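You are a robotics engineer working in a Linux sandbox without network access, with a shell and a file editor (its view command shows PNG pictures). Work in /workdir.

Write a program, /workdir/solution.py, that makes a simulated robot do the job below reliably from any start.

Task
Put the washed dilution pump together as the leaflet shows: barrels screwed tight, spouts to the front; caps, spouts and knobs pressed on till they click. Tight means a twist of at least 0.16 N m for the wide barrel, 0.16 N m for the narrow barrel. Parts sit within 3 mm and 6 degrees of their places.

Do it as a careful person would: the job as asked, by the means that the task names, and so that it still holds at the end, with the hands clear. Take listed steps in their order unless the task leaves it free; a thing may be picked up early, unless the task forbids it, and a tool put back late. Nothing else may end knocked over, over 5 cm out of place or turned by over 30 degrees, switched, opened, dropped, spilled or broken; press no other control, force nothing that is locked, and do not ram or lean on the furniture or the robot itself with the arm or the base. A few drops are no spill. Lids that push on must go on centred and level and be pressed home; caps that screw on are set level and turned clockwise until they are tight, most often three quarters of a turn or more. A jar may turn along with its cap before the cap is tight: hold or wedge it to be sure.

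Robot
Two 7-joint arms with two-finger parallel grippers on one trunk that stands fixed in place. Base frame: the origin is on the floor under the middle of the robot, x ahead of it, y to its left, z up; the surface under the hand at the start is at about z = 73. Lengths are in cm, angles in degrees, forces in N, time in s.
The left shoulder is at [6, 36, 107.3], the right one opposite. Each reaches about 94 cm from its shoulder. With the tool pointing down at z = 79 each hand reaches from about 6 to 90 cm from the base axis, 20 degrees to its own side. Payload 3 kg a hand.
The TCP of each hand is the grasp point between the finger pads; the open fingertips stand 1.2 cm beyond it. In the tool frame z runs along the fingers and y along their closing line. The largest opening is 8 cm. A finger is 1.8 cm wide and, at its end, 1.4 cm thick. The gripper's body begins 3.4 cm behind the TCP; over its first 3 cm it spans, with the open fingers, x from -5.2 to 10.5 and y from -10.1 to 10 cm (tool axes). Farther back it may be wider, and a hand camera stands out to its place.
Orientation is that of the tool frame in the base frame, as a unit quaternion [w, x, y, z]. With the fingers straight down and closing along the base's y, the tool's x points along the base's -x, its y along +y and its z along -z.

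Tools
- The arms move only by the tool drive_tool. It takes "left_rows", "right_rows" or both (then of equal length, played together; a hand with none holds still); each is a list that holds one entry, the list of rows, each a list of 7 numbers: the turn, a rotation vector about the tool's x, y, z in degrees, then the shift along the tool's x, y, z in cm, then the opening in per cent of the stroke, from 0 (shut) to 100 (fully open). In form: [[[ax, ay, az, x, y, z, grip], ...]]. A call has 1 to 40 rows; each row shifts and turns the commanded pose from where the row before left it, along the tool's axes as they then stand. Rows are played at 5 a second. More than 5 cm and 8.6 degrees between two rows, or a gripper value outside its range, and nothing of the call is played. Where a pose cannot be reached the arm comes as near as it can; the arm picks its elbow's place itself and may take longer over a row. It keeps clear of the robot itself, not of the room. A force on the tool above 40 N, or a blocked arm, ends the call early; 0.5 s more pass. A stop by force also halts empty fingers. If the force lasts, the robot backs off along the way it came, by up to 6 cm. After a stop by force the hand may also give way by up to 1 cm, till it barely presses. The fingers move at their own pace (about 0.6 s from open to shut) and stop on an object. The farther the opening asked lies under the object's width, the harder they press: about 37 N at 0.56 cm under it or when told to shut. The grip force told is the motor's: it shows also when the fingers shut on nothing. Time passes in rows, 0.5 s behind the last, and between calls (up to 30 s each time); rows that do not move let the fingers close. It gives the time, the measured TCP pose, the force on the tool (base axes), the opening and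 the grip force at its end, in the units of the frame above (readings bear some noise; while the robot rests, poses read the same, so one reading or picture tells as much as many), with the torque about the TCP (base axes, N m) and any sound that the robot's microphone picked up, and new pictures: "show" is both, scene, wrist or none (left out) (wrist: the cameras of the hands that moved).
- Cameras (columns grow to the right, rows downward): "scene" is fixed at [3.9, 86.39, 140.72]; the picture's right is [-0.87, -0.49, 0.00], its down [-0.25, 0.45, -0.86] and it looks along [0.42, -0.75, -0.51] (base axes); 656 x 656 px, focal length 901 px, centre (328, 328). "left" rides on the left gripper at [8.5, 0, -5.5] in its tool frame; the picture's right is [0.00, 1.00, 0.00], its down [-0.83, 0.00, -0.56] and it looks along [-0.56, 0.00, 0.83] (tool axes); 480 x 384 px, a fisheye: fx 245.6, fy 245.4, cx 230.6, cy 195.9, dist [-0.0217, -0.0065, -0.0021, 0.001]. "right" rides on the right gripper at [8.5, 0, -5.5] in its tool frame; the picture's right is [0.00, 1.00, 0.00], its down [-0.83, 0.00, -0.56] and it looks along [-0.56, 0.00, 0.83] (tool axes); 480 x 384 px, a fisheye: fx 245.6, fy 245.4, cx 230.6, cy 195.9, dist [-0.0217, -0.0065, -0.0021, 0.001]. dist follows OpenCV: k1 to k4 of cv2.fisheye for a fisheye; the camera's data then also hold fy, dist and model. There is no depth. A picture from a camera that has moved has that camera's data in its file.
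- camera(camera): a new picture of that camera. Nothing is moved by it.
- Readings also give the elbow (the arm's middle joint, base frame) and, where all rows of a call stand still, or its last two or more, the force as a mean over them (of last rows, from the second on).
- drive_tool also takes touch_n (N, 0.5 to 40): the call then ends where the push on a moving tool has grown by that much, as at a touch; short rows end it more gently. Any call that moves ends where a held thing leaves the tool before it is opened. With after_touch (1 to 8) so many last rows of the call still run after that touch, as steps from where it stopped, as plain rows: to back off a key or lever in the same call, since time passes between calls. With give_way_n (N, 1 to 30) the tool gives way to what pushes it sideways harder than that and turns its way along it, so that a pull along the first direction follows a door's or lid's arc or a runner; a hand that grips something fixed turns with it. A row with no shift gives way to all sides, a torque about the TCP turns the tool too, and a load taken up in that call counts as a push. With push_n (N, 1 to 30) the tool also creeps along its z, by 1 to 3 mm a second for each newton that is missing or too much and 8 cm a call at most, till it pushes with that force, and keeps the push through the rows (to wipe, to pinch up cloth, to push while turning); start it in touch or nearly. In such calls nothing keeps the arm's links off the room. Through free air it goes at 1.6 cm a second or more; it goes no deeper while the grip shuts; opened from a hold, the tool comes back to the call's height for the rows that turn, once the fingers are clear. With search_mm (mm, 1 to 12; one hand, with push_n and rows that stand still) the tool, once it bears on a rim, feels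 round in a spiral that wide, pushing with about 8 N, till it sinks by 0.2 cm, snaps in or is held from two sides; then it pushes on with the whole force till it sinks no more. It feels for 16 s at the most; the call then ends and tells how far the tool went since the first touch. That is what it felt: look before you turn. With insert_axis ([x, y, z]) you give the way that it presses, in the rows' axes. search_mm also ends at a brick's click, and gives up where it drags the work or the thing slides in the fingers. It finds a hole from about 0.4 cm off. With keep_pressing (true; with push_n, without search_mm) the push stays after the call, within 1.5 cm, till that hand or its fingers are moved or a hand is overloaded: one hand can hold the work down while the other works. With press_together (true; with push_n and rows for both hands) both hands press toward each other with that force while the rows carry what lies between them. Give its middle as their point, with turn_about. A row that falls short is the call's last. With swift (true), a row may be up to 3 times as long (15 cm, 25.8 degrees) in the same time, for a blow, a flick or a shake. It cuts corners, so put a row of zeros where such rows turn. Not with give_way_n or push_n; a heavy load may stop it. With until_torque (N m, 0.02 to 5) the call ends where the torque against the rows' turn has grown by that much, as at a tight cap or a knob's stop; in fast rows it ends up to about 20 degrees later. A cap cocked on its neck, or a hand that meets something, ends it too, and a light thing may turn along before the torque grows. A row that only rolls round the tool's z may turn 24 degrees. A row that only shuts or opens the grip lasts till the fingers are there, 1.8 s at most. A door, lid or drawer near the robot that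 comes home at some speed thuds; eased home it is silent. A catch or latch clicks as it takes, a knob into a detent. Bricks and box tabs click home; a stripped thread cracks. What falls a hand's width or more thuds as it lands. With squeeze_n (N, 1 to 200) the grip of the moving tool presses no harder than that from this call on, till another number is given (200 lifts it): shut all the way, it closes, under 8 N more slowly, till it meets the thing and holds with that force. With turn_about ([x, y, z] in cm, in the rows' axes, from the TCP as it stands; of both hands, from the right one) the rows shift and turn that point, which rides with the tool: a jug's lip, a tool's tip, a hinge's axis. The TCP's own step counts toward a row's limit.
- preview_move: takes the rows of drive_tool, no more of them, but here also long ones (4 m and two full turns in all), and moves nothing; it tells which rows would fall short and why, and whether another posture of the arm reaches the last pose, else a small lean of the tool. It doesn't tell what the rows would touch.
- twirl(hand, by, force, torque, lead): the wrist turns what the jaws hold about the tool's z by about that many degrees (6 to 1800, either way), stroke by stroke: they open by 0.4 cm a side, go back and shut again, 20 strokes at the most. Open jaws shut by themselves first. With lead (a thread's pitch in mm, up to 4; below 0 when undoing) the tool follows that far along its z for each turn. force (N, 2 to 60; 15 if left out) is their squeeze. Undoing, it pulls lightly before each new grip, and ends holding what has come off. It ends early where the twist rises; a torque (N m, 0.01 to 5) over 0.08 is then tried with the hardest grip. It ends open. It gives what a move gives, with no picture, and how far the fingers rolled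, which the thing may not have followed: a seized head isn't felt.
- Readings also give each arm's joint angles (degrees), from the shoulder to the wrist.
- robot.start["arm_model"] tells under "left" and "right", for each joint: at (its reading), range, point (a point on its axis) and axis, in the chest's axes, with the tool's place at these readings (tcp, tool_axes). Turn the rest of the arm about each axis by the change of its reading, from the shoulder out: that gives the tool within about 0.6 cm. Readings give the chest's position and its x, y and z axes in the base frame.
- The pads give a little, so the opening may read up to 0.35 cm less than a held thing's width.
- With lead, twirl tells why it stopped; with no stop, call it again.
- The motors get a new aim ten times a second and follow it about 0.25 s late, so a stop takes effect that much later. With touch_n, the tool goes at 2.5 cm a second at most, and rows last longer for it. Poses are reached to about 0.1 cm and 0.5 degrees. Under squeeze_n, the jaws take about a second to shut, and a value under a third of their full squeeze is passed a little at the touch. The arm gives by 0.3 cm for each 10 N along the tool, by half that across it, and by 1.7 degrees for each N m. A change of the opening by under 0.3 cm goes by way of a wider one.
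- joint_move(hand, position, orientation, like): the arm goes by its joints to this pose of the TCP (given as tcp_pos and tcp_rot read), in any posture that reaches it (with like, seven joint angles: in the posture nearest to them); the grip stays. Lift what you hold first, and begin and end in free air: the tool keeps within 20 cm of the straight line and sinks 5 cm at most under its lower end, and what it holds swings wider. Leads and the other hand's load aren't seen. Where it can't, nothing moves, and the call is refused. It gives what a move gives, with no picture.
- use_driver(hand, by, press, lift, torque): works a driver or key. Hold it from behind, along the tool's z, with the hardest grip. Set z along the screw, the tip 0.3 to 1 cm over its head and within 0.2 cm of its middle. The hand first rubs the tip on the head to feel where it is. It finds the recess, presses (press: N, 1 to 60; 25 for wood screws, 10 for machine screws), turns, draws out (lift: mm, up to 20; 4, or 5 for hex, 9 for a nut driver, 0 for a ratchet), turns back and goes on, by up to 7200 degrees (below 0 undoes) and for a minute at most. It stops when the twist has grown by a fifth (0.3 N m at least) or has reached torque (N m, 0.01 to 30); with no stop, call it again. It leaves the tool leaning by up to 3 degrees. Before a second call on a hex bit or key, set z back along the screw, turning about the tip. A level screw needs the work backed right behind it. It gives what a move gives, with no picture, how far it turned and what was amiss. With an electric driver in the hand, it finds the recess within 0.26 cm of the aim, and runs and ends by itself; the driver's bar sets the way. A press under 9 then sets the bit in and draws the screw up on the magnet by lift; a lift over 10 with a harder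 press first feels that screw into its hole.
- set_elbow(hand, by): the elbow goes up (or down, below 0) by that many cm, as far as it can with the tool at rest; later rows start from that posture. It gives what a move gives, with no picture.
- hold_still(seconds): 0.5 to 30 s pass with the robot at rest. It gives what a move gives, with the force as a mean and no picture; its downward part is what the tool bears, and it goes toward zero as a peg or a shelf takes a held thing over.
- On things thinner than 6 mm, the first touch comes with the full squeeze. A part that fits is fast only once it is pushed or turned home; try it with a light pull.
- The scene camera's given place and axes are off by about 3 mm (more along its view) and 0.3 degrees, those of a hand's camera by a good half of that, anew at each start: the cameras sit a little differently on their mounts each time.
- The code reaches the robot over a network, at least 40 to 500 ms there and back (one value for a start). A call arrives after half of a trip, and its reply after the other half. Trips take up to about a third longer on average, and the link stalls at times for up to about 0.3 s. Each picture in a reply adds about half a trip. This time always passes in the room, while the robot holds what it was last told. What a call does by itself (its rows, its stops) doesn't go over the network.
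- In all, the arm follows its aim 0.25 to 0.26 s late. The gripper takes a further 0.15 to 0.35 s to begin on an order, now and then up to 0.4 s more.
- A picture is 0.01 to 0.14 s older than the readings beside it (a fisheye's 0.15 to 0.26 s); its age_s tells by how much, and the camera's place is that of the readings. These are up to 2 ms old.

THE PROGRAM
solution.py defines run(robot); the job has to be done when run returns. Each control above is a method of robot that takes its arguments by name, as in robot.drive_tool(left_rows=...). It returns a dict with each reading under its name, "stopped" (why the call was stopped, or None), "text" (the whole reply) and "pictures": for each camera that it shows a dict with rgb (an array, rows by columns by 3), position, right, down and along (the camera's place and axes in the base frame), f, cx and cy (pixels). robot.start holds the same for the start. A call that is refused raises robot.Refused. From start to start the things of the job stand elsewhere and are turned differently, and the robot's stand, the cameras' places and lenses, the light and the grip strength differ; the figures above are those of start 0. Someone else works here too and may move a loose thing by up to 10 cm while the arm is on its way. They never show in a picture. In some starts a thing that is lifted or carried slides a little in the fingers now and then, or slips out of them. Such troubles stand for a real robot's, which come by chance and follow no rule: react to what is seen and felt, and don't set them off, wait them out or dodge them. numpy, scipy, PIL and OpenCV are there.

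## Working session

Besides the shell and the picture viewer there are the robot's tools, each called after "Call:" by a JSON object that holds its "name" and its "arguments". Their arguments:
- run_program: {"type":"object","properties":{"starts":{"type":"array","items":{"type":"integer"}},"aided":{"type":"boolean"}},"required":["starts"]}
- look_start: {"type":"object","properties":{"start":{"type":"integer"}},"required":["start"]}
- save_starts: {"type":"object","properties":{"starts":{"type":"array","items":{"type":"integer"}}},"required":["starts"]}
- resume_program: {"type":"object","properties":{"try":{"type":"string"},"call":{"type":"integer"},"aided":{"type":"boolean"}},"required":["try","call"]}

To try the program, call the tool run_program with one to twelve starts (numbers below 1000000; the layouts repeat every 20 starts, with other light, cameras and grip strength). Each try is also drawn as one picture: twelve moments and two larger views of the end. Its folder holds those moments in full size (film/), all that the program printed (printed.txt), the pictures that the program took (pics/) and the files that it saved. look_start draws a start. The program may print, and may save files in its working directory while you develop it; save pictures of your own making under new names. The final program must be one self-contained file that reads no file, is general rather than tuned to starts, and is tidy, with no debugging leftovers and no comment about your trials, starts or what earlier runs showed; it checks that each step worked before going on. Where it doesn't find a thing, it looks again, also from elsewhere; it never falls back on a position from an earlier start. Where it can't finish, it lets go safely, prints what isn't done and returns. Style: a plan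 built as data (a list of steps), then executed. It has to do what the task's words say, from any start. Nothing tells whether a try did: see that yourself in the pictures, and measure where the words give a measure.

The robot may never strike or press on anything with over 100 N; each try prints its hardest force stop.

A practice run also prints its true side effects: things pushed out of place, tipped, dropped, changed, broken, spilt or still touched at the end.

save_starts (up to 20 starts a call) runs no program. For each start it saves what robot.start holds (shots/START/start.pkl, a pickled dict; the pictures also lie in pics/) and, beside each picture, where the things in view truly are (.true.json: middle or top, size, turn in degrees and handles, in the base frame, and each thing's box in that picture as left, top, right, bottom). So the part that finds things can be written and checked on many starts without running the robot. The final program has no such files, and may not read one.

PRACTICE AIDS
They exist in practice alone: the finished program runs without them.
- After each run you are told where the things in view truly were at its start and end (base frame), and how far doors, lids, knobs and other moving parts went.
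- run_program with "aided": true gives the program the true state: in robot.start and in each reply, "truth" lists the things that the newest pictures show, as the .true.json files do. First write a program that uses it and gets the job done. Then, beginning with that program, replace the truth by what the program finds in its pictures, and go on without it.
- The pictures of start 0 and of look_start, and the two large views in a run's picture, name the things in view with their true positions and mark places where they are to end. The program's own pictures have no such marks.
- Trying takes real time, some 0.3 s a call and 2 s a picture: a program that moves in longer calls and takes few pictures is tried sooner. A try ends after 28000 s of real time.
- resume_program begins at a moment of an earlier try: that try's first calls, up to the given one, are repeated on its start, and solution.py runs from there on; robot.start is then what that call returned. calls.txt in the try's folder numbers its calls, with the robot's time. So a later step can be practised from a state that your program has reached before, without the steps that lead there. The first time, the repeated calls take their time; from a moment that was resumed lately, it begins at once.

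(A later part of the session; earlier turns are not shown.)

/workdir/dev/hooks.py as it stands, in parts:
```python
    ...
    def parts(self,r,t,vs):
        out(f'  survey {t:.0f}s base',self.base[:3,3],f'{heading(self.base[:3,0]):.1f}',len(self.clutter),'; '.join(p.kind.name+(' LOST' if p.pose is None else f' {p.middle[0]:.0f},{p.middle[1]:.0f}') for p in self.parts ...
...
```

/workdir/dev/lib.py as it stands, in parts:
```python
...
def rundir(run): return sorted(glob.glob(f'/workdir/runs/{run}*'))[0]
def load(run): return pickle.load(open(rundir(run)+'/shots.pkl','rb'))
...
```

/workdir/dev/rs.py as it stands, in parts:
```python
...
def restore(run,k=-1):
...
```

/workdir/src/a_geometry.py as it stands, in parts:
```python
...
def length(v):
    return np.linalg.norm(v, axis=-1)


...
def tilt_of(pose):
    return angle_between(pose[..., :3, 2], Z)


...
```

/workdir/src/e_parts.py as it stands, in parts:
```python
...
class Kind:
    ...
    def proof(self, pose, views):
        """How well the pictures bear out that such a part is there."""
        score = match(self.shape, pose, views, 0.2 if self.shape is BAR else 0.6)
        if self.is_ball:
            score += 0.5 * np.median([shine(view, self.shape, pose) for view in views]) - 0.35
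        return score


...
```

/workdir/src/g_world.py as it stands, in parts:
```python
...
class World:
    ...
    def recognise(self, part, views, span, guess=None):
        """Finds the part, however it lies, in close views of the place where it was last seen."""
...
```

Call:
{"name": "run_program", "arguments": {"starts": [102,105,106,109,111,112,114,119], "aided": true}}

```text
start 102: the program ran to its end; ended at 868 s after 350 calls; force stops 0; side effects: none; picture: runs/019_start102/film.png
truly, at the start (base frame, cm): large valve ball middle [62.6, 17.2, 74.7], turned 125.0 degrees; blue valve cage middle [75.7, 13.8, 74.3], turned -31.0 degrees; wide plunger middle [48.7, 21.8, 78.0], turned -20.0 degrees; small valve ball middle [67.5, 9.5, 73.6], turned -168.0 degrees; orange valve cage middle [73.4, 22.7, 74.3], turned 80.0 degrees; narrow plunger middle [73.0, -13.8, 78.5], turned 180.0 degrees; handle bar middle [77.5, -19.8, 75.2], turned 180.0 degrees; wide barrel middle [64.0, 22.7, 78.0], turned 180.0 degrees; blue barrel cap middle [45.4, 40.7, 73.6], turned -37.0 degrees; spout middle [65.0, 31.3, 77.2], turned 180.0 degrees; red knob middle [46.6, 28.6, 73.9], turned 36.0 degrees; narrow barrel middle [81.5, -13.8, 78.0], turned 180.0 degrees; orange barrel cap middle [59.6, -23.6, 73.6], turned 134.0 degrees; spout middle [82.5, -5.2, 77.2], turned 180.0 degrees; red knob middle [74.5, -9.0, 74.7], turned -9.0 degrees; white spray button middle [56.2, -30.5, 83.9], slid to -0.0 (shut 0.0, open 0.5)
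truly, at the end (base frame, cm): large valve ball middle [62.6, 17.2, 74.7], turned 125.0 degrees; blue valve cage middle [65.5, 11.5, 74.4], turned -3.0 degrees; wide plunger middle [48.7, 21.8, 78.0], turned -20.0 degrees; small valve ball middle [74.9, 7.0, 74.4], turned 167.0 degrees; orange valve cage middle [70.1, 22.7, 74.0], turned -15.0 degrees; narrow plunger middle [64.4, -13.1, 75.0], turned 22.0 degrees; handle bar middle [76.8, -17.7, 74.9], turned -178.0 degrees; wide barrel middle [63.5, 16.6, 78.0], turned -163.0 degrees; blue barrel cap middle [59.0, 20.5, 74.9], turned -57.0 degrees; spout middle [40.3, 0.9, 73.5], turned 132.0 degrees; red knob middle [59.7, -3.4, 78.9], turned 7.0 degrees; narrow barrel middle [82.4, -13.0, 75.5], turned -113.0 degrees; orange barrel cap middle [59.6, -23.6, 73.6], turned 134.0 degrees; spout middle [68.9, -1.6, 74.0], turned -89.0 degrees; red knob middle [73.9, -8.5, 74.7], turned -7.0 degrees; second pump board middle [77.5, -8.0, 74.1], turned 180.0 degrees
truly, parts that move: white spray button slides from 0 (shut) to 5 (open) mm: -0 at the start, -0 to -0 on the way, -0 at the end; blue spray button slides from 0 (shut) to 5 (open) mm: -0 at the start, -0 to -0 on the way, -0 at the end; pink spray button slides from 0 (shut) to 5 (open) mm: -0 at the start, -0 to -0 on the way, -0 at the end; green spray button slides from 0 (shut) to 5 (open) mm: -0 at the start, -0 to -0 on the way, -0 at the end; flip lid of the solution bottle turns from 0 (shut) to 150 (open) degrees: -0 at the start, -0 to -0 on the way, -0 at the end; purple spray button slides from 0 (shut) to 5 (open) mm: -0 at the start, -0 to -0 on the way, -0 at the end

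start 105: the program ran to its end; ended at 939 s after 362 calls; force stops 1, the hardest at 40 N; side effects: none; picture: runs/019_start105/film.png
truly, at the start (base frame, cm): large valve ball middle [43.4, 11.7, 73.9], turned -93.0 degrees; blue valve cage middle [28.9, 31.1, 74.3], turned -89.0 degrees; wide plunger middle [70.7, 11.9, 77.7], turned -137.0 degrees; small valve ball middle [65.7, -13.6, 74.4], turned -114.0 degrees; orange valve cage middle [71.2, 1.3, 75.1], turned 57.0 degrees; narrow plunger middle [66.5, -18.8, 78.5], turned 178.0 degrees; handle bar middle [70.8, -25.0, 75.2], turned 178.0 degrees; wide barrel middle [59.6, 13.0, 78.0], turned 146.0 degrees; blue barrel cap middle [48.6, 28.4, 74.4], turned 171.0 degrees; spout middle [60.0, 26.3, 77.2], turned -180.0 degrees; red knob middle [51.8, 11.8, 74.7], turned -60.0 degrees; narrow barrel middle [75.0, -19.2, 78.0], turned 178.0 degrees; orange barrel cap middle [79.3, 6.3, 73.6], turned 123.0 degrees; spout middle [76.4, -10.6, 77.2], turned 178.0 degrees; red knob middle [72.4, -3.6, 74.7], turned 118.0 degrees; white spray button middle [51.3, -35.5, 83.9], slid to -0.0 (shut 0.0, open 0.5)
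truly, at the end (base frame, cm): large valve ball middle [51.3, 8.1, 74.8], turned -152.0 degrees; blue valve cage middle [36.8, 22.5, 74.3], turned -93.0 degrees; wide plunger middle [70.2, 12.2, 77.7], turned -138.0 degrees; small valve ball middle [65.2, -13.3, 74.4], turned -107.0 degrees; orange valve cage middle [68.2, -0.3, 74.8], turned 59.0 degrees; narrow plunger middle [66.5, -18.8, 78.5], turned 175.0 degrees; handle bar middle [69.8, -22.9, 74.9], turned -177.0 degrees; wide barrel middle [58.7, 7.4, 77.9], turned 166.0 degrees; blue barrel cap middle [51.3, 8.2, 74.4], turned 54.0 degrees; spout middle [60.1, 26.9, 77.2], turned 179.0 degrees; red knob middle [52.0, 12.4, 74.7], turned -48.0 degrees; narrow barrel middle [72.8, -17.5, 78.0], turned 156.0 degrees; orange barrel cap middle [60.9, -9.3, 74.8], turned -30.0 degrees; spout middle [68.1, -7.9, 74.3], turned -120.0 degrees; red knob middle [61.3, -2.8, 73.9], turned -2.0 degrees; second pump board middle [71.3, -13.2, 74.1], turned 177.0 degrees
truly, parts that move: white spray button slides from 0 (shut) to 5 (open) mm: -0 at the start, -0 to -0 on the way, -0 at the end; blue spray button slides from 0 (shut) to 5 (open) mm: -0 at the start, -0 to -0 on the way, -0 at the end; flip lid of the solution bottle turns from 0 (shut) to 150 (open) degrees: -0 at the start, -0 to -0 on the way, -0 at the end; green spray button slides from 0 (shut) to 5 (open) mm: -0 at the start, -0 to -0 on the way, -0 at the end; purple spray button slides from 0 (shut) to 5 (open) mm: -0 at the start, -0 to -0 on the way, -0 at the end

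start 106: the program ran to its end; ended at 880 s after 350 calls; force stops 0; side effects: none; picture: runs/019_start106/film.png
truly, at the start (base frame, cm): large valve ball middle [55.0, 18.9, 74.7], turned -160.0 degrees; blue valve cage middle [46.2, 22.1, 75.1], turned 160.0 degrees; wide plunger middle [59.7, 27.2, 78.5], turned 139.0 degrees; small valve ball middle [78.6, 6.5, 73.6], turned 50.0 degrees; orange valve cage middle [74.4, -23.3, 75.1], turned -15.0 degrees; narrow plunger middle [68.5, -27.6, 78.5], turned 178.0 degrees; handle bar middle [72.9, -33.7, 75.2], turned 178.0 degrees; wide barrel middle [59.7, 1.4, 78.0], turned -168.0 degrees; blue barrel cap middle [45.8, -0.1, 74.2], turned -68.0 degrees; spout middle [59.3, 16.8, 77.2], turned -178.0 degrees; red knob middle [67.2, 1.5, 73.9], turned -28.0 degrees; narrow barrel middle [77.0, -27.8, 78.0], turned 178.0 degrees; orange barrel cap middle [80.1, 0.3, 73.6], turned 46.0 degrees; spout middle [78.3, -19.2, 77.2], turned 178.0 degrees; red knob middle [73.0, -1.0, 73.9], turned -138.0 degrees; green spray button middle [63.0, 37.0, 83.9], slid to -0.0 (shut 0.0, open 0.5)
truly, at the end (base frame, cm): large valve ball middle [57.7, 3.8, 74.7], turned 85.0 degrees; blue valve cage middle [46.4, 21.9, 75.1], turned 159.0 degrees; wide plunger middle [60.1, 26.0, 78.6], turned 128.0 degrees; small valve ball middle [75.3, 0.1, 73.6], turned 14.0 degrees; orange valve cage middle [71.8, -20.0, 74.8], turned -35.0 degrees; narrow plunger middle [66.1, -25.4, 78.5], turned 167.0 degrees; handle bar middle [72.8, -33.6, 75.2], turned 179.0 degrees; wide barrel middle [59.5, 0.2, 78.0], turned -172.0 degrees; blue barrel cap middle [55.0, -3.1, 74.1], turned 32.0 degrees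; spout middle [59.0, 18.2, 75.4], turned -175.0 degrees; red knob middle [69.3, 6.8, 74.0], turned -32.0 degrees; narrow barrel middle [77.1, -27.6, 78.0], turned 178.0 degrees; orange barrel cap middle [80.0, 0.3, 73.6], turned 46.0 degrees; spout middle [78.6, -18.8, 77.1], turned 171.0 degrees; red knob middle [72.9, -1.0, 73.9], turned -138.0 degrees; folded duster middle [74.9, 18.5, 74.1]
truly, parts that move: green spray button slides from 0 (shut) to 5 (open) mm: -0 at the start, -0 to -0 on the way, -0 at the end; blue spray button slides from 0 (shut) to 5 (open) mm: -0 at the start, -0 to -0 on the way, -0 at the end; white spray button slides from 0 (shut) to 5 (open) mm: -0 at the start, -0 to -0 on the way, -0 at the end; flip lid of the solution bottle turns from 0 (shut) to 150 (open) degrees: -0 at the start, -0 to -0 on the way, -0 at the end; purple spray button slides from 0 (shut) to 5 (open) mm: -0 at the start, -0 to -0 on the way, -0 at the end

start 109: the program ran to its end; ended at 1034 s after 361 calls; force stops 0; side effects: none; picture: runs/019_start109/film.png
truly, at the start (base frame, cm): large valve ball middle [52.1, 9.3, 74.7], turned 67.0 degrees; blue valve cage middle [54.6, 28.9, 75.1], turned 64.0 degrees; wide plunger middle [63.7, 35.4, 78.5], turned 1.0 degrees; small valve ball middle [63.7, -17.3, 74.4], turned 116.0 degrees; orange valve cage middle [66.2, 2.8, 75.1], turned -34.0 degrees; narrow plunger middle [67.5, -17.9, 78.5], turned 179.0 degrees; handle bar middle [71.9, -24.0, 75.2], turned 179.0 degrees; wide barrel middle [60.7, 13.8, 78.0], turned -73.0 degrees; blue barrel cap middle [79.0, 11.6, 73.6], turned 125.0 degrees; spout middle [60.0, 26.3, 77.2], turned 180.0 degrees; red knob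 middle [63.8, 30.5, 74.7], turned 177.0 degrees; narrow barrel middle [76.0, -18.0, 78.0], turned 179.0 degrees; orange barrel cap middle [71.9, -10.9, 74.4], turned 3.0 degrees; spout middle [77.2, -9.5, 77.2], turned 179.0 degrees; red knob middle [39.7, 0.3, 73.9], turned -47.0 degrees; pink spray button middle [58.2, -38.2, 83.7], slid to -0.0 (shut 0.0, open 0.5)
truly, at the end (base frame, cm): large valve ball middle [52.1, 9.3, 74.7], turned 67.0 degrees; blue valve cage middle [55.1, 28.1, 75.1], turned 64.0 degrees; wide plunger middle [57.1, 1.2, 82.7], turned 36.0 degrees; small valve ball middle [63.2, -17.0, 74.4], turned 107.0 degrees; orange valve cage middle [68.5, 5.0, 74.0], turned -25.0 degrees; narrow plunger middle [67.4, -17.9, 78.5], turned -177.0 degrees; handle bar middle [72.0, -24.0, 75.2], turned 179.0 degrees; wide barrel middle [59.1, 6.7, 77.8], turned -38.0 degrees; blue barrel cap middle [78.9, 11.6, 73.6], turned 125.0 degrees; spout middle [63.4, 13.3, 74.0], turned 33.0 degrees; red knob middle [61.3, 0.3, 73.9], turned -142.0 degrees; narrow barrel middle [76.0, -18.0, 78.0], turned 179.0 degrees; orange barrel cap middle [62.9, -8.8, 74.4], turned 144.0 degrees; spout middle [52.8, -8.6, 78.5], turned -120.0 degrees; red knob middle [39.6, 0.3, 73.9], turned -47.0 degrees; pump base middle [53.0, -7.0, 76.1], turned -90.0 degrees
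truly, parts that move: pink spray button slides from 0 (shut) to 5 (open) mm: -0 at the start, -0 to -0 on the way, -0 at the end; white spray button slides from 0 (shut) to 5 (open) mm: -0 at the start, -0 to -0 on the way, -0 at the end; blue spray button slides from 0 (shut) to 5 (open) mm: -0 at the start, -0 to -0 on the way, -0 at the end; flip lid of the solution bottle turns from 0 (shut) to 150 (open) degrees: -0 at the start, -0 to -0 on the way, -0 at the end; green spray button slides from 0 (shut) to 5 (open) mm: -0 at the start, -0 to -0 on the way, -0 at the end; purple spray button slides from 0 (shut) to 5 (open) mm: -0 at the start, -0 to -0 on the way, -0 at the end

start 111: the program ran to its end; ended at 916 s after 347 calls; force stops 0; side effects: none; picture: runs/019_start111/film.png
truly, at the start (base frame, cm): large valve ball middle [50.2, 9.8, 74.7], turned -13.0 degrees; blue valve cage middle [56.3, 34.4, 75.1], turned 140.0 degrees; wide plunger middle [73.3, 16.5, 77.7], turned -132.0 degrees; small valve ball middle [82.5, -2.0, 73.6], turned -145.0 degrees; orange valve cage middle [63.1, 3.3, 74.3], turned 170.0 degrees; narrow plunger middle [68.0, -18.8, 78.5], turned 180.0 degrees; handle bar middle [72.5, -24.8, 75.2], turned 180.0 degrees; wide barrel middle [62.5, 12.9, 78.0], turned -43.0 degrees; blue barrel cap middle [38.8, 30.5, 73.6], turned 10.0 degrees; spout middle [61.0, 25.0, 77.2], turned 178.0 degrees; red knob middle [38.0, 0.8, 73.9], turned 66.0 degrees; narrow barrel middle [76.5, -18.8, 78.0], turned 180.0 degrees; orange barrel cap middle [71.9, 0.7, 74.4], turned 106.0 degrees; spout middle [77.5, -10.2, 77.2], turned 180.0 degrees; red knob middle [81.4, 5.4, 73.9], turned 36.0 degrees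; purple spray button middle [63.9, -37.3, 83.7], slid to -0.0 (shut 0.0, open 0.5)
truly, at the end (base frame, cm): large valve ball middle [50.1, 9.8, 74.7], turned -13.0 degrees; blue valve cage middle [56.4, 33.1, 75.1], turned 140.0 degrees; wide plunger middle [62.8, 3.3, 80.4], turned -169.0 degrees; small valve ball middle [82.7, 1.1, 73.6], turned 99.0 degrees; orange valve cage middle [63.1, 3.3, 74.3], turned 170.0 degrees; narrow plunger middle [64.5, -17.1, 74.3], turned -90.0 degrees; handle bar middle [70.9, -25.9, 75.2], turned -178.0 degrees; wide barrel middle [62.4, 12.9, 78.0], turned -44.0 degrees; blue barrel cap middle [54.5, 6.1, 74.8], turned 19.0 degrees; spout middle [60.9, 25.0, 77.2], turned -179.0 degrees; red knob middle [40.1, -4.3, 74.0], turned -176.0 degrees; narrow barrel middle [64.7, -13.2, 75.2], turned -88.0 degrees; orange barrel cap middle [70.6, -1.1, 74.4], turned 107.0 degrees; spout middle [76.1, -11.2, 76.8], turned -179.0 degrees; red knob middle [81.4, 5.4, 73.9], turned 36.0 degrees; pump leaflet middle [96.9, -6.0, 86.3], turned -87.0 degrees
truly, parts that move: purple spray button slides from 0 (shut) to 5 (open) mm: -0 at the start, -0 to -0 on the way, -0 at the end; blue spray button slides from 0 (shut) to 5 (open) mm: -0 at the start, -0 to -0 on the way, -0 at the end; white spray button slides from 0 (shut) to 5 (open) mm: -0 at the start, -0 to -0 on the way, -0 at the end; flip lid of the solution bottle turns from 0 (shut) to 150 (open) degrees: -0 at the start, -0 to -0 on the way, -0 at the end; green spray button slides from 0 (shut) to 5 (open) mm: -0 at the start, -0 to -0 on the way, -0 at the end

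start 112: the program ran to its end; ended at 929 s after 374 calls; force stops 0; side effects: none; picture: runs/019_start112/film.png
truly, at the start (base frame, cm): large valve ball middle [37.6, 23.3, 73.9], turned 150.0 degrees; blue valve cage middle [52.0, 27.0, 75.1], turned -117.0 degrees; wide plunger middle [33.8, 39.4, 77.7], turned -139.0 degrees; small valve ball middle [71.8, -18.6, 74.4], turned -131.0 degrees; orange valve cage middle [55.9, -28.3, 74.3], turned 33.0 degrees; narrow plunger middle [67.1, -17.5, 78.5], turned 177.0 degrees; handle bar middle [71.2, -23.8, 75.2], turned 177.0 degrees; wide barrel middle [63.6, 10.5, 78.0], turned 173.0 degrees; blue barrel cap middle [76.6, 16.8, 73.6], turned 179.0 degrees; spout middle [60.7, 25.2, 77.2], turned -177.0 degrees; red knob middle [31.2, 13.9, 73.9], turned 35.0 degrees; narrow barrel middle [76.8, -16.4, 78.0], turned 121.0 degrees; orange barrel cap middle [75.6, 2.3, 74.4], turned 101.0 degrees; spout middle [77.1, -9.5, 77.2], turned 177.0 degrees; red knob middle [76.4, -30.8, 73.9], turned 65.0 degrees; white spray button middle [51.2, -35.5, 83.9], slid to -0.0 (shut 0.0, open 0.5)
truly, at the end (base frame, cm): large valve ball middle [43.0, 18.1, 73.9], turned 125.0 degrees; blue valve cage middle [52.0, 26.9, 75.1], turned -117.0 degrees; wide plunger middle [43.9, 34.7, 77.7], turned -135.0 degrees; small valve ball middle [71.9, -18.7, 74.4], turned -131.0 degrees; orange valve cage middle [57.6, -21.4, 74.0], turned 145.0 degrees; narrow plunger middle [67.1, -17.6, 78.5], turned 176.0 degrees; handle bar middle [60.3, -9.4, 74.2], turned 89.0 degrees; wide barrel middle [63.6, 10.5, 78.0], turned 173.0 degrees; blue barrel cap middle [55.8, -2.9, 79.5], turned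 -118.0 degrees; spout middle [55.5, 17.9, 74.4], turned -142.0 degrees; red knob middle [35.5, 11.7, 73.9], turned 19.0 degrees; narrow barrel middle [76.5, -16.1, 78.0], turned 120.0 degrees; orange barrel cap middle [69.4, -6.8, 74.4], turned 124.0 degrees; spout middle [64.2, -6.8, 74.6], turned -3.0 degrees; red knob middle [80.9, -32.7, 74.0], turned 70.0 degrees; second pump board middle [71.9, -12.0, 74.1], turned 177.0 degrees
truly, parts that move: white spray button slides from 0 (shut) to 5 (open) mm: -0 at the start, -0 to -0 on the way, -0 at the end; blue spray button slides from 0 (shut) to 5 (open) mm: -0 at the start, -0 to -0 on the way, -0 at the end; flip lid of the solution bottle turns from 0 (shut) to 150 (open) degrees: -0 at the start, -0 to -0 on the way, -0 at the end; green spray button slides from 0 (shut) to 5 (open) mm: -0 at the start, -0 to -0 on the way, -0 at the end; purple spray button slides from 0 (shut) to 5 (open) mm: -0 at the start, -0 to -0 on the way, -0 at the end; dip tube of the white head turns from -32 (shut) to 32 (open) degrees: -0.1 at the start, -0.1 to -0.1 on the way, -0.1 at the end

start 114: the program ran to its end; ended at 899 s after 359 calls; force stops 0; side effects: none; picture: runs/019_start114/film.png
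truly, at the start (base frame, cm): large valve ball middle [59.5, 7.1, 73.9], turned 18.0 degrees; blue valve cage middle [72.4, 17.9, 74.3], turned 0.0 degrees; wide plunger middle [54.9, 37.5, 78.5], turned -108.0 degrees; small valve ball middle [71.4, -18.6, 74.4], turned 163.0 degrees; orange valve cage middle [74.8, 12.8, 74.3], turned -73.0 degrees; narrow plunger middle [67.5, -19.5, 78.5], turned -180.0 degrees; handle bar middle [72.0, -25.5, 75.2], turned -180.0 degrees; wide barrel middle [58.5, 14.6, 78.0], turned 153.0 degrees; blue barrel cap middle [44.3, 33.5, 74.1], turned -143.0 degrees; spout middle [60.0, 26.3, 77.2], turned 180.0 degrees; red knob middle [41.8, 11.8, 73.9], turned 107.0 degrees; narrow barrel middle [76.0, -19.5, 78.0], turned -180.0 degrees; orange barrel cap middle [71.5, 7.3, 73.6], turned -162.0 degrees; spout middle [76.9, -10.9, 77.2], turned -180.0 degrees; red knob middle [58.9, -26.8, 73.9], turned 86.0 degrees; white spray button middle [51.2, -35.5, 83.9], slid to -0.0 (shut 0.0, open 0.5)
truly, at the end (base frame, cm): large valve ball middle [59.5, 7.1, 73.9], turned 18.0 degrees; blue valve cage middle [76.5, 17.1, 74.4], turned 151.0 degrees; wide plunger middle [54.9, 37.3, 78.5], turned -108.0 degrees; small valve ball middle [69.5, -22.1, 74.4], turned 162.0 degrees; orange valve cage middle [56.8, -9.9, 79.3], turned 40.0 degrees; narrow plunger middle [67.5, -19.5, 78.5], turned -179.0 degrees; handle bar middle [65.5, -8.3, 74.2], turned 73.0 degrees; wide barrel middle [58.3, 11.3, 78.0], turned 173.0 degrees; blue barrel cap middle [42.5, 30.3, 73.6], turned -131.0 degrees; spout middle [58.2, 24.8, 74.3], turned -127.0 degrees; red knob middle [39.2, 3.2, 73.9], turned -97.0 degrees; narrow barrel middle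 [70.7, -10.2, 75.5], turned 176.0 degrees; orange barrel cap middle [68.0, 3.8, 73.6], turned 140.0 degrees; spout middle [74.7, -8.3, 74.7], turned 178.0 degrees; red knob middle [38.1, -25.6, 73.9], turned 88.0 degrees; second pump board middle [71.9, -13.7, 74.1], turned -180.0 degrees
truly, parts that move: white spray button slides from 0 (shut) to 5 (open) mm: -0 at the start, -0 to -0 on the way, -0 at the end; blue spray button slides from 0 (shut) to 5 (open) mm: -0 at the start, -0 to -0 on the way, -0 at the end; flip lid of the solution bottle turns from 0 (shut) to 150 (open) degrees: -0 at the start, -0 to -0 on the way, -0 at the end; green spray button slides from 0 (shut) to 5 (open) mm: -0 at the start, -0 to -0 on the way, -0 at the end; purple spray button slides from 0 (shut) to 5 (open) mm: -0 at the start, -0 to -0 on the way, -0 at the end; dip tube of the pink head turns from -32 (shut) to 32 (open) degrees: -0.1 at the start, -0.1 to -0.1 on the way, -0.1 at the end

start 119: the program ran to its end; ended at 891 s after 359 calls; force stops 0; side effects: none; picture: runs/019_start119/film.png
truly, at the start (base frame, cm): large valve ball middle [36.2, 31.6, 73.9], turned 167.0 degrees; blue valve cage middle [44.9, 13.1, 74.3], turned -167.0 degrees; wide plunger middle [83.5, 0.6, 77.7], turned -84.0 degrees; small valve ball middle [70.9, -4.1, 74.4], turned -175.0 degrees; orange valve cage middle [76.2, 2.3, 74.3], turned 32.0 degrees; narrow plunger middle [73.0, -23.8, 78.5], turned 180.0 degrees; handle bar middle [77.5, -29.8, 75.2], turned 180.0 degrees; wide barrel middle [66.4, 7.2, 78.0], turned -173.0 degrees; blue barrel cap middle [61.6, 32.5, 74.4], turned -3.0 degrees; spout middle [65.9, 22.8, 77.2], turned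 -177.0 degrees; red knob middle [53.2, 6.9, 74.7], turned 105.0 degrees; narrow barrel middle [81.5, -23.8, 78.0], turned 180.0 degrees; orange barrel cap middle [68.0, -24.4, 74.3], turned -92.0 degrees; spout middle [82.5, -15.2, 77.2], turned 180.0 degrees; red knob middle [71.4, -12.9, 74.7], turned -38.0 degrees; white spray button middle [56.2, -40.5, 83.9], slid to -0.0 (shut 0.0, open 0.5)
truly, at the end (base frame, cm): large valve ball middle [42.5, 28.0, 73.9], turned -61.0 degrees; blue valve cage middle [50.6, 7.5, 74.4], turned -171.0 degrees; wide plunger middle [73.8, 8.3, 74.3], turned -162.0 degrees; small valve ball middle [69.1, -6.9, 74.4], turned 178.0 degrees; orange valve cage middle [78.8, 12.2, 74.0], turned -50.0 degrees; narrow plunger middle [73.0, -23.8, 78.5], turned 173.0 degrees; handle bar middle [71.8, -21.4, 75.1], turned -142.0 degrees; wide barrel middle [64.9, 2.3, 76.7], turned -16.0 degrees; blue barrel cap middle [61.4, 32.6, 74.4], turned -3.0 degrees; spout middle [66.0, 22.7, 77.2], turned -180.0 degrees; red knob middle [59.5, 11.1, 74.7], turned -86.0 degrees; narrow barrel middle [81.4, -23.9, 78.0], turned 180.0 degrees; orange barrel cap middle [67.7, -24.4, 74.4], turned -95.0 degrees; spout middle [82.5, -15.3, 77.2], turned 180.0 degrees; red knob middle [50.5, -41.3, 74.0], turned -47.0 degrees; pump base middle [58.0, -12.0, 76.1], turned -90.0 degrees
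truly, parts that move: white spray button slides from 0 (shut) to 5 (open) mm: -0 at the start, -0 to -0 on the way, -0 at the end; blue spray button slides from 0 (shut) to 5 (open) mm: -0 at the start, -0 to -0 on the way, -0 at the end; green spray button slides from 0 (shut) to 5 (open) mm: -0 at the start, -0 to -0 on the way, -0 at the end; flip lid of the solution bottle turns from 0 (shut) to 150 (open) degrees: -0 at the start, -0 to -0 on the way, -0 at the end; purple spray button slides from 0 (shut) to 5 (open) mm: -0 at the start, -0 to -0 on the way, -0 at the end
```

```bash
cd /workdir; grep -h "DROP" runs/019_start*/log.txt | sed 's/^[^D]*DROP //' | sort | cut -c1-110; grep -h -v -E "DROP|INJECTED|recognise|take|slipped|holds|pairing|calibrate" runs/019_start*/log.txt | cut -c1-200
```

```text
blue cage went [ 0.05 -0.05 -0.1 ] tilt 0 at [52.  26.9 75.1]
blue cage went [ 2.74 -6.09 -0.11] tilt 0 at [36.8 22.5 74.3]
blue cage went [ 4.12 -0.85 -0.01] tilt 128 at [76.5 17.1 74.4]
blue cage went [-1.25  3.07 -0.09] tilt 0 at [56.4 33.1 75.1]
blue cage went [-1.36  3.41 -0.08] tilt 0 at [55.1 28.1 75.1]
blue cage went [-2.44  3.51 -0.1 ] tilt 0 at [46.4 21.9 75.1]
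blue cage went [-2.82  4.17 -0.82] tilt 58 at [50.6  7.5 74.4]
blue cage went [-3.88  3.83 -0.77] tilt 128 at [65.5 11.5 74.4]
blue cap went [-0.    0.05 -0.16] tilt 0 at [78.9 11.6 73.6]
blue cap went [-0.03 -1.15  5.81] tilt 18 at [55.8 -2.9 79.5]
blue cap went [-0.19  0.15 -0.24] tilt 0 at [61.4 32.6 74.4]
blue cap went [-0.64  3.52  1.09] tilt 7 at [54.5  6.1 74.8]
blue cap went [-0.85  3.81  0.41] tilt 10 at [59.  20.5 74.9]
blue cap went [-4.04  3.82  1.11] tilt 155 at [51.3  4.7 74.8]
blue cap went [-4.84 -0.46 -1.14] tilt 0 at [42.5 30.3 73.6]
blue cap went [1.53 6.21 0.2 ] tilt 170 at [55.  -3.1 74.1]
handle bar went [ 0.88 -1.21  0.66] tilt 40 at [ 76.8 -17.7  74.9]
handle bar went [ 1.32 -2.4   0.9 ] tilt 0 at [ 72.2 -24.   75.2]
handle bar went [ 1.7  -2.08  0.61] tilt 45 at [ 69.8 -22.9  74.9]
handle bar went [ 1.98 -1.8   0.69] tilt 7 at [ 71.8 -21.4  75.1]
handle bar went [-0.02  0.03  0.88] tilt 0 at [ 72.8 -33.6  75.2]
handle bar went [0.05 0.   0.93] tilt 0 at [ 72.  -24.   75.2]
handle bar went [1.76 0.02 0.73] tilt 90 at [60.3 -9.4 74.2]
handle bar went [10.02 -1.24  0.68] tilt 180 at [65.5 -8.3 74.2]
knob went [ -9.92 -24.93  -0.01] tilt 83 at [ 50.5 -41.3  74. ]
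knob went [ 0.02  0.07 -0.08] tilt 0 at [51.9 11.9 74.7]
knob went [ 0.72  1.96 -0.07] tilt 0 at [61.3  0.3 73.9]
knob went [ 0.97 12.92  0.68] tilt 180 at [59.5 11.1 74.7]
knob went [ 1.33 -1.94 -0.06] tilt 0 at [73.9 -8.5 74.7]
knob went [ 1.49  1.34 -0.1 ] tilt 0 at [72.9 -1.  73.9]
knob went [ 4.49 -1.97  0.02] tilt 83 at [ 80.9 -32.7  74. ]
knob went [-0.01  0.06 -0.13] tilt 0 at [81.4  5.4 73.9]
knob went [-0.01 -0.1  -0.08] tilt 0 at [39.6  0.3 73.9]
knob went [-0.48 -1.25  4.94] tilt 180 at [59.7 -3.4 78.9]
knob went [-1.85  1.18 -0.09] tilt 0 at [35.5 11.7 73.9]
knob went [-2.21  2.09 -0.88] tilt 180 at [61.3 -2.8 73.9]
knob went [-20.42  -2.09  -0.15] tilt 180 at [ 38.1 -25.6  73.9]
knob went [-5.06  0.48 -0.02] tilt 83 at [40.1 -4.3 74. ]
knob went [-8.04 -2.82 -0.11] tilt 180 at [39.2  3.2 73.9]
knob went [2.7  8.69 0.03] tilt 83 at [69.3  6.8 74. ]
large ball went [ 0.05 -0.1  -0.02] tilt 3 at [52.1  9.3 74.7]
large ball went [-0.06  0.   -0.04] tilt 5 at [50.1  9.8 74.7]
large ball went [-0.08  1.09 -0.02] tilt 7 at [57.7  3.8 74.7]
large ball went [-0.89  6.67  0.88] tilt 167 at [51.3  8.1 74.8]
large ball went [-2.48  2.93 -0.03] tilt 39 at [43.  18.1 73.9]
large ball went [-2.88  1.94 -0.07] tilt 103 at [42.5 28.  73.9]
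narrow barrel went [ 0.    0.15 -0.13] tilt 0 at [ 81.4 -23.9  78. ]
narrow barrel went [ 0.01  0.08 -0.08] tilt 0 at [ 77.1 -27.9  78. ]
narrow barrel went [ 0.12 -0.02 -0.07] tilt 0 at [ 76. -18.  78.]
narrow barrel went [ 0.64 -0.28 -0.08] tilt 0 at [ 72.8 -17.5  78. ]
narrow barrel went [ 1.53  5.33 -2.6 ] tilt 93 at [ 71.6 -10.3  75.5]
narrow barrel went [ 3.9  -1.99 -0.09] tilt 0 at [ 76.5 -16.1  78. ]
narrow barrel went [ 8.9  -4.49 -2.57] tilt 93 at [ 82.4 -13.   75.5]
narrow barrel went [ 9.41 -0.14 -2.1 ] tilt 90 at [ 65.7 -11.5  75.2]
narrow plunger went [ 0.09 -0.11 -0.02] tilt 0 at [ 67.5 -19.5  78.5]
narrow plunger went [ 1.06 -5.42 -2.69] tilt 79 at [ 64.4 -13.1  75. ]
narrow plunger went [ 1.6  -0.82 -0.  ] tilt 0 at [ 66.1 -25.7  78.5]
narrow plunger went [ 2.57 -1.95 -0.01] tilt 0 at [ 67.1 -17.6  78.5]
narrow plunger went [ 2.77 -2.19 -0.05] tilt 0 at [ 73.  -23.8  78.5]
narrow plunger went [ 6.69 -3.27 -3.41] tilt 88 at [ 64.5 -15.7  74.3]
narrow plunger went [-0.03 -0.06  0.  ] tilt 0 at [ 67.4 -17.9  78.5]
narrow plunger went [-0.1  0.1  0. ] tilt 0 at [ 66.5 -18.8  78.5]
orange cage went [ 0.02  1.85 -0.37] tilt 68 at [68.2 -0.3 74.8]
orange cage went [ 1.55 -0.99 -0.39] tilt 108 at [ 57.6 -21.4  74. ]
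orange cage went [ 3.15  2.   -0.44] tilt 68 at [ 71.8 -20.   74.8]
orange cage went [-3.31 -0.   -0.37] tilt 68 at [70.1 22.7 74. ]
orange cage went [1.09 0.74 4.91] tilt 0 at [56.8 -9.9 79.3]
orange cap went [ 0.23  2.78 -0.94] tilt 0 at [68.   3.8 73.6]
orange cap went [ 1.5   1.84 -0.15] tilt 0 at [71.7  0.6 74.4]
orange cap went [ 2.49 -0.93 -0.13] tilt 0 at [69.4 -6.8 74.4]
orange cap went [-0.11 -0.01 -0.13] tilt 0 at [80.   0.3 73.6]
orange cap went [1.75 0.84 1.12] tilt 168 at [60.9 -9.3 74.8]
orange cap went [5.51 2.11 0.72] tilt 154 at [62.9 -8.8 74.4]
small ball went [ 0.47 -0.31  0.16] tilt 14 at [ 63.2 -17.   74.4]
small ball went [ 0.64 -0.12 -0.02] tilt 12 at [ 65.2 -13.3  74.4]
small ball went [ 1.28  1.81 -0.02] tilt 11 at [75.3  0.1 73.6]
small ball went [-0.    0.05 -0.03] tilt 7 at [ 71.9 -18.7  74.4]
small ball went [1.55 2.12 0.73] tilt 44 at [69.1 -6.9 74.4]
small ball went [10.74  5.82  0.79] tilt 42 at [74.9  7.  74.4]
spout went [ 0.59  0.9  -2.72] tilt 90 at [68.  -7.8 74.3]
spout went [ 0.84  1.1  -2.86] tilt 90 at [68.9 -1.6 74. ]
spout went [ 18.85 -35.89   0.21] tilt 4 at [ 78.3 -19.2  77.2]
spout went [ 2.19  1.02 -2.36] tilt 65 at [74.7 -8.3 74.7]
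spout went [ 4.44 -0.05 -3.12] tilt 93 at [63.4 13.3 74. ]
spout went [-0.08  0.11  0.21] tilt 3 at [ 82.5 -15.3  77.2]
spout went [-0.08  0.85  0.03] tilt 23 at [77.5 -9.4 77. ]
spout went [-0.21  0.02  0.22] tilt 4 at [60.9 25.  77.2]
spout went [-0.7   3.53 -2.62] tilt 91 at [58.2 24.8 74.4]
spout went [-0.89  4.46 -2.66] tilt 82 at [55.5 17.9 74.4]
spout went [-1.    1.04 -2.59] tilt 113 at [63.8 -6.8 74.5]
spout went [-13.    -2.88  -2.79] tilt 90 at [40.3  0.9 73.5]
spout went [0.03 0.03 0.19] tilt 3 at [66.  22.7 77.2]
spout went [0.04 0.63 0.22] tilt 17 at [60.1 26.9 77.2]
spout went [4.25 2.38 2.21] tilt 90 at [52.8 -8.6 78.5]
wide barrel went [ 0.12  1.28 -0.11] tilt 0 at [58.3 11.3 78. ]
wide barrel went [ 0.38  3.34 -0.07] tilt 0 at [63.5 16.6 78. ]
wide barrel went [ 0.57  0.6  -0.27] tilt 13 at [59.1  6.7 77.8]
wide barrel went [ 0.66  2.91 -0.1 ] tilt 0 at [59.5  0.1 78. ]
wide barrel went [ 0.68  1.14 -0.18] tilt 18 at [58.7  7.4 77.9]
wide barrel went [ 2.99  6.12 -0.63] tilt 97 at [64.9  2.3 76.7]
wide barrel went [-0.05  0.06 -0.11] tilt 0 at [63.6 10.6 78. ]
wide barrel went [-0.13 -0.14 -0.11] tilt 0 at [62.4 12.9 78. ]
wide plunger went [-0.39  1.85  0.09] tilt 5 at [60.1 26.  78.6]
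wide plunger went [-0.56  0.23 -0.  ] tilt 0 at [70.2 12.2 77.7]
wide plunger went [-1.63  3.59 -0.03] tilt 0 at [54.9 37.3 78.5]
wide plunger went [-2.44 11.12 -3.83] tilt 103 at [73.8  8.3 74.3]
wide plunger went [-2.61  4.43 -0.9 ] tilt 0 at [43.9 34.7 77.7]
wide plunger went [2.1  3.03 4.99] tilt 0 at [57.1  1.2 82.7]
wide plunger went [2.68 2.44 2.67] tilt 1 at [62.8  3.3 80.4]
[7 t23]   survey 47s base [57.91 -1.96 72.97] -0.0 5989 large ball 63,17; small ball 68,10; blue cage 76,14; orange cage 73,23; wide barrel 64,23; narrow barrel 81,-14; wide plunger 60,-23; narrow plu
[135 t382]   the fingers did not get the wide plunger
[222 t579]   the orange cap is not where it was
[323 t808]   the large ball is not where it was
[350 t868] cpu 182 MB 395
[7 t25]   survey 49s base [52.84 -7.04 73.  ] 0.0 8617 large ball 43,12; small ball 66,-14; blue cage 29,31; orange cage 71,1; wide barrel 59,13; narrow barrel 75,-19; wide plunger 71,12; narrow plung
[362 t938] cpu 161 MB 393
[7 t24]   survey 69s base [ 52.91 -17.05  72.97] -0.0 8151 large ball 55,19; small ball 79,6; blue cage 46,22; orange cage 74,-23; wide barrel 60,1; narrow barrel 77,-28; wide plunger 60,27; narrow pl
[95 t294]   the spout has been moved
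[350 t880] cpu 178 MB 389
[7 t27]   survey 46s base [52.9  -6.95 73.01] -0.0 8976 large ball 52,9; small ball 64,-17; blue cage 55,29; orange cage 66,3; wide barrel 61,14; narrow barrel 76,-18; wide plunger 64,35; narrow plung
[272 t807]   the fingers did not get the orange cage
[361 t1033] cpu 178 MB 397
[7 t25]   survey 47s base [52.96 -6.99 73.  ] -0.0 6442 large ball 50,10; small ball 83,-2; blue cage 56,34; orange cage 63,3; wide barrel 63,13; narrow barrel 76,-19; wide plunger 73,17; narrow plung
[267 t726]   the orange cage has been moved
[346 t915]   the fingers did not get the small ball
[347 t915] cpu 165 MB 426
[7 t23]   survey 49s base [52.83 -6.98 72.99] 0.1 7859 large ball 38,23; small ball 72,-19; blue cage 52,27; orange cage 56,-28; wide barrel 63,11; narrow barrel 77,-16; wide plunger 34,39; narrow plu
[374 t929] cpu 163 MB 396
[7 t24]   survey 48s base [52.89 -6.98 73.02] 0.0 8684 large ball 60,7; small ball 71,-19; blue cage 72,18; orange cage 75,13; wide barrel 59,15; narrow barrel 76,-19; wide plunger 55,38; narrow plung
[349 t875]   no hold large ball
[358 t899]   the fingers did not get the small ball
[359 t899] cpu 170 MB 397
[7 t23]   survey 49s base [ 57.9  -12.07  73.02] 0.0 8880 large ball 36,32; small ball 71,-4; blue cage 45,13; orange cage 76,2; wide barrel 66,7; narrow barrel 81,-24; wide plunger 84,1; narrow plung
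[226 t605]   the orange cap has been moved
[259 t681]   the orange cage has been moved
[359 t890] cpu 182 MB 418
```

```bash
cd /workdir && grep -h "survey" runs/019_start102/log.txt; for s in 102 106 109 111 114 119; do echo == $s; grep -B3 -E "did not get|not where|been moved" runs/019_start$s/log.txt | cut -c1-200; done
```

```text
[7 t23]   survey 47s base [57.91 -1.96 72.97] -0.0 5989 large ball 63,17; small ball 68,10; blue cage 76,14; orange cage 73,23; wide barrel 64,23; narrow barrel 81,-14; wide plunger 60,-23; narrow plunger 73,-14; blue cap 45,41; orange cap 60,-24; spout 65,31; spout 83,-5; handle bar 77,-20; knob 75,-9; knob 47,29
== 102
[120 t344]   DROP spout went [ 0.84  1.1  -2.86] tilt 90 at [68.9 -1.6 74. ]
[127 t359]   recognise wide plunger 4 8.2s [(43, 'right'), (44, 'right')] ('at [ 59.54 -23.48  77.72] err [ 10.84 -45.28  -0.28] tilt 1/15', np.float64(0.43))
[127 t359]   take right cost 0.8 tilt 1 yaw -87 pitch 0 w 0.9 [ 59.6  -23.51  80.39]
[135 t382]   the fingers did not get the wide plunger
--
[219 t564]   recognise orange cap 13 5.1s [(69, 'right'), (70, 'right')] NO
[222 t579]   recognise orange cap 4 0.2s [(70, 'right'), (71, 'right')] NO
[222 t579]   recognise orange cap 13 4.2s [(70, 'right'), (71, 'right')] NO
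[222 t579]   the orange cap is not where it was
--
[321 t800]   recognise large ball 13 1.7s [(101, 'left'), (102, 'left')] ('at [75.08  1.79 74.71] err [ 12.48 -15.41   0.01] tilt 0/0', np.float64(0.39))
[323 t808]   recognise large ball 4 0.8s [(102, 'left'), (103, 'left')] NO
[323 t808]   recognise large ball 13 1.9s [(102, 'left'), (103, 'left')] NO
[323 t808]   the large ball is not where it was
== 106
[93 t278]   pairing 0.1s inf False
[93 t278]   pairing 0.7s 58.9 True
[93 t278]   take right cost 8.5 tilt 0 yaw -21 pitch 88 w 6.630784796761965 [ 46.38 -20.2   77.98]
[95 t294]   the spout has been moved
== 109
[266 t782]   pairing 1.5s inf False
[266 t782]   pairing 2.4s 36.3 True
[266 t782]   take right cost 15.0 tilt 0 yaw 177 pitch 107 w 2.823217966111038 [67.49  4.17 75.09]
[272 t807]   the fingers did not get the orange cage
== 111
[263 t706]   pairing 0.0s inf False
[263 t706]   pairing 2.3s 49.7 True
[263 t706]   take right cost 19.5 tilt 14 yaw -27 pitch 165 w 2.1 [62.63 -9.79 76.33]
[267 t726]   the orange cage has been moved
--
[338 t889]   pairing 0.0s inf False
[338 t889]   pairing 0.2s 15.9 True
[338 t889]   take right cost 14.6 tilt 15 yaw 184 pitch 15 w 1.2 [80.9   0.08 74.5 ]
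[346 t915]   the fingers did not get the small ball
== 114
[353 t887]   recognise small ball 13 2.0s [(109, 'right'), (110, 'right')] ('at [ 69.53 -22.12  74.44] err [ 0.03 -0.02  0.04] tilt 0/21', np.float64(0.47))
[353 t887]   pairing 0.1s 12.3 True
[353 t887]   take right cost 10.6 tilt 15 yaw -27 pitch 15 w 1.2 [ 69.53 -22.12  75.3 ]
[358 t899]   the fingers did not get the small ball
== 119
[221 t589]   holds 4.0s 11
[221 t589]   pairing 0.2s 13.5 True
[221 t589]   take right cost 10.2 tilt 0 yaw 123 pitch 97 w 3.778108516114113 [ 66.01 -22.81  75.14]
[226 t605]   the orange cap has been moved
--
[255 t660]   pairing 0.0s inf False
[255 t660]   pairing 3.0s 46.0 True
[255 t660]   take left cost 19.0 tilt 13 yaw -108 pitch 165 w 2.1 [78.36 11.81 74.7 ]
[259 t681]   the orange cage has been moved
```

```bash
cd /workdir && cat > td.py <<'E'
# recognition of dropped parts, offline:  td.py <names or all> starts...
from dev.rs import *
cv2.setNumThreads(1)
def cases(s,names='all'):
    run=f'019_start{s}'; F,W,P,S,V,states,R=restore(run,-1); H=W.heights
    for n,d in enumerate(pickle.load(open(rundir(run)+'/drops.pkl','rb'))):
        part=W.parts[d['k']]
        if d['truth'] is None or names!='all' and not any(a in part.kind.name for a in names.split(',')): continue
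        c=np.array(d['truth']['centre'])
        if length(c-d['expected'])>30: continue
        for p,q in zip(W.parts,d['poses']): p.pose=q
        part.pose=None; part.last_seen=d['expected']; W.mirages=[]
        yield n,F,W,part,d,c,V
if __name__=='__main__':
  for s in map(int,sys.argv[2:]):
    for n,F,W,part,d,c,V in cases(s,sys.argv[1]):
        vs=V(d['views']); near=V(d['near']); out=[]; t=time.time(); fails=[]
        pairs=[(vs[:2],d['expected']),(vs[1:],d['expected'])]+([(near,c+(.5,.3,0))] if near else [])
        for pair,at in pairs:
            part.last_seen=at; poses=[p.pose for p in W.parts]; part.dropped=True
            ok=any(W.recognise(part,pair,span) for span in (4,18))
            if ok:
                e=length(part.middle-c); dt=0 if part.kind.is_ball else abs(tilt_of(part.pose)-d['truth']['tilt']); pr=part.kind.proof(part.pose,pair)
                out.append(f'ok {pr:.2f}' if e<.6 and dt<12 else f'WRONG {pr:.2f} e{e:.1f} t{tilt_of(part.pose):.0f}')
            else: out.append('NO')
            for p,q in zip(W.parts,poses): p.pose=q
        print(s,n,part.kind.name,'T',d['truth']['tilt'],f"d{length(c-d['expected']):.0f} z{c[2]}",' | '.join(out),f'{time.time()-t:.0f}s',flush=True)
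E
export OMP_NUM_THREADS=1; (python3 td.py all 102 105 106 109 > o1.txt 2>&1 &); python3 td.py all 111 112 114 119 > o2.txt 2>&1; sleep 20; cat o1.txt o2.txt | grep -E "NO|WRONG|Error|line" | sort -k3,4; cat o1.txt o2.txt | wc -l
```

```text
105 7 blue cap T 155 d6 z74.8 WRONG 0.55 e0.2 t19 | ok 0.44 | WRONG 0.75 e0.1 t24 4s
112 7 blue cap T 18 d6 z79.5 NO | NO 10s
102 5 handle bar T 40 d2 z74.9 WRONG 0.38 e3.1 t2 | WRONG 0.37 e1.7 t3 4s
105 6 handle bar T 45 d3 z74.9 WRONG 0.39 e0.6 t4 | WRONG 0.51 e0.3 t3 5s
112 6 handle bar T 90 d2 z74.2 WRONG 0.50 e0.5 t2 | WRONG 0.42 e0.6 t2 3s
IndexError: invalid index to scalar variable.
111 11 knob T 83 d5 z74.0 ok 0.62 | WRONG 0.80 e0.1 t7 | ok 0.59 5s
  File "/workdir/src/g_world.py", line 107, in candidates
  File "/workdir/src/g_world.py", line 154, in recognise
  File "/workdir/td.py", line 21, in <genexpr>
  File "/workdir/td.py", line 21, in <module>
  File "/workdir/src/d_finding.py", line 243, in rummage
111 5 narrow plunger T 88 d8 z74.3 ok 0.57 | NO | ok 0.55 37s
102 11 small ball T 42 d12 z74.4 ok 0.49 | WRONG 0.44 e10.7 t0 | ok 0.89 7s
106 13 small ball T 11 d2 z73.6 WRONG 0.52 e0.7 t0 | WRONG 0.79 e0.8 t0 2s
102 2 spout T 90 d14 z73.5 ok 0.42 | WRONG 0.38 e11.4 t124 | WRONG 0.43 e0.6 t77 53s
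105 2 spout T 17 d1 z77.2 ok 0.57 | WRONG 0.42 e0.5 t5 22s
111 3 spout T 23 d1 z77.0 ok 0.66 | WRONG 0.41 e0.6 t17 20s
112 3 spout T 113 d3 z74.5 WRONG 0.49 e3.4 t97 | ok 0.68 23s
102 0 wide barrel T 0 d3 z78.0 WRONG 0.52 e15.4 t4 | WRONG 0.47 e15.8 t1 | WRONG 0.40 e17.2 t91 55s
105 0 wide barrel T 18 d1 z77.9 WRONG 0.41 e0.8 t1 | ok 0.56 8s
109 0 wide barrel T 13 d1 z77.8 WRONG 0.38 e2.4 t18 | ok 0.53 11s
111 4 wide plunger T 1 d5 z80.4 WRONG 0.51 e6.3 t109 | NO | ok 0.57 45s
90
```

```bash
cd /workdir && tail -n 22 o1.txt | cut -c1-150 | head -40; tail -n 12 o2.txt | cut -c1-150; cat o1.txt o2.txt | grep -E "^[0-9]+ " | grep -v -E "NO|WRONG" | awk '{print}' | sort -k3,4 | cut -c1-90 | grep -E "0\.[34]"
```

```text
105 8 orange cap T 168 d2 z74.8 ok 0.80 | ok 0.74 2s
105 9 blue cage T 0 d7 z74.3 ok 0.80 | ok 0.77 | ok 0.77 6s
105 10 orange cage T 68 d2 z74.8 ok 0.75 | ok 0.69 2s
105 11 knob T 180 d3 z73.9 ok 0.83 | ok 0.82 | ok 0.79 9s
105 12 knob T 0 d0 z74.7 ok 0.84 | ok 0.83 6s
105 13 large ball T 167 d7 z74.8 ok 0.91 | ok 0.87 | ok 0.93 10s
105 14 small ball T 12 d1 z74.4 ok 0.48 | ok 0.59 4s
106 0 wide barrel T 0 d3 z78.0 ok 0.68 | ok 0.70 8s
106 1 narrow barrel T 0 d0 z78.0 ok 0.62 | ok 0.63 10s
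106 3 wide plunger T 5 d2 z78.6 ok 0.64 | ok 0.64 25s
106 4 narrow plunger T 0 d2 z78.5 ok 0.60 | ok 0.62 14s
106 5 handle bar T 0 d1 z75.2 ok 0.78 | ok 0.73 6s
106 6 blue cap T 170 d6 z74.1 ok 0.76 | ok 0.64 | ok 0.69 6s
106 7 orange cap T 0 d0 z73.6 ok 0.84 | ok 0.80 3s
106 8 blue cage T 0 d4 z75.1 ok 0.74 | ok 0.76 | ok 0.76 7s
106 9 orange cage T 68 d4 z74.8 ok 0.64 | ok 0.64 | ok 0.58 4s
106 10 knob T 0 d2 z73.9 ok 0.85 | ok 0.85 6s
106 11 knob T 83 d9 z74.0 ok 0.67 | ok 0.68 | ok 0.61 18s
106 12 large ball T 7 d1 z74.7 ok 0.74 | ok 0.59 2s
106 13 small ball T 11 d2 z73.6 WRONG 0.52 e0.7 t0 | WRONG 0.79 e0.8 t0 2s
109 0 wide barrel T 13 d1 z77.8 WRONG 0.38 e2.4 t18 | ok 0.53 11s
109 1 narrow barrel T 0 d0 z78.0 ok 0.64 | ok 0.65 13s
    ok=any(W.recognise(part,pair,span) for span in (4,18))
           ~~~~~~~~~~~^^^^^^^^^^^^^^^^
  File "/workdir/src/g_world.py", line 154, in recognise
    guesses += [(kind, pose) for _, pose in self.candidates(kind, sheet, views, [0 * Z, *kind.lies], raised)[:4]]
                                            ~~~~~~~~~~~~~~~^^^^^^^^^^^^^^^^^^^^^^^^^^^^^^^^^^^^^^^^^^^^^^^^^
  File "/workdir/src/g_world.py", line 107, in candidates
    found += [item for item in rummage(kind, sheet, views, self.table + raised, allowed) if self.plausible(kind, item[1])]
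                               ~~~~~~~^^^^^^^^^^^^^^^^^^^^^^^^^^^^^^^^^^^^^^^^^^^^^^^^^^
  File "/workdir/src/d_finding.py", line 243, in rummage
    found += [(scores[k], poses[k]) for k in np.argsort(-scores)[:4]]
               ~~~~~~^^^
IndexError: invalid index to scalar variable.
105 14 small ball T 12 d1 z74.4 ok 0.48 | ok 0.59 4s
112 14 small ball T 7 d0 z74.4 ok 0.45 | ok 0.58 3s
111 2 spout T 4 d0 z77.2 ok 0.47 | ok 0.64 17s
```

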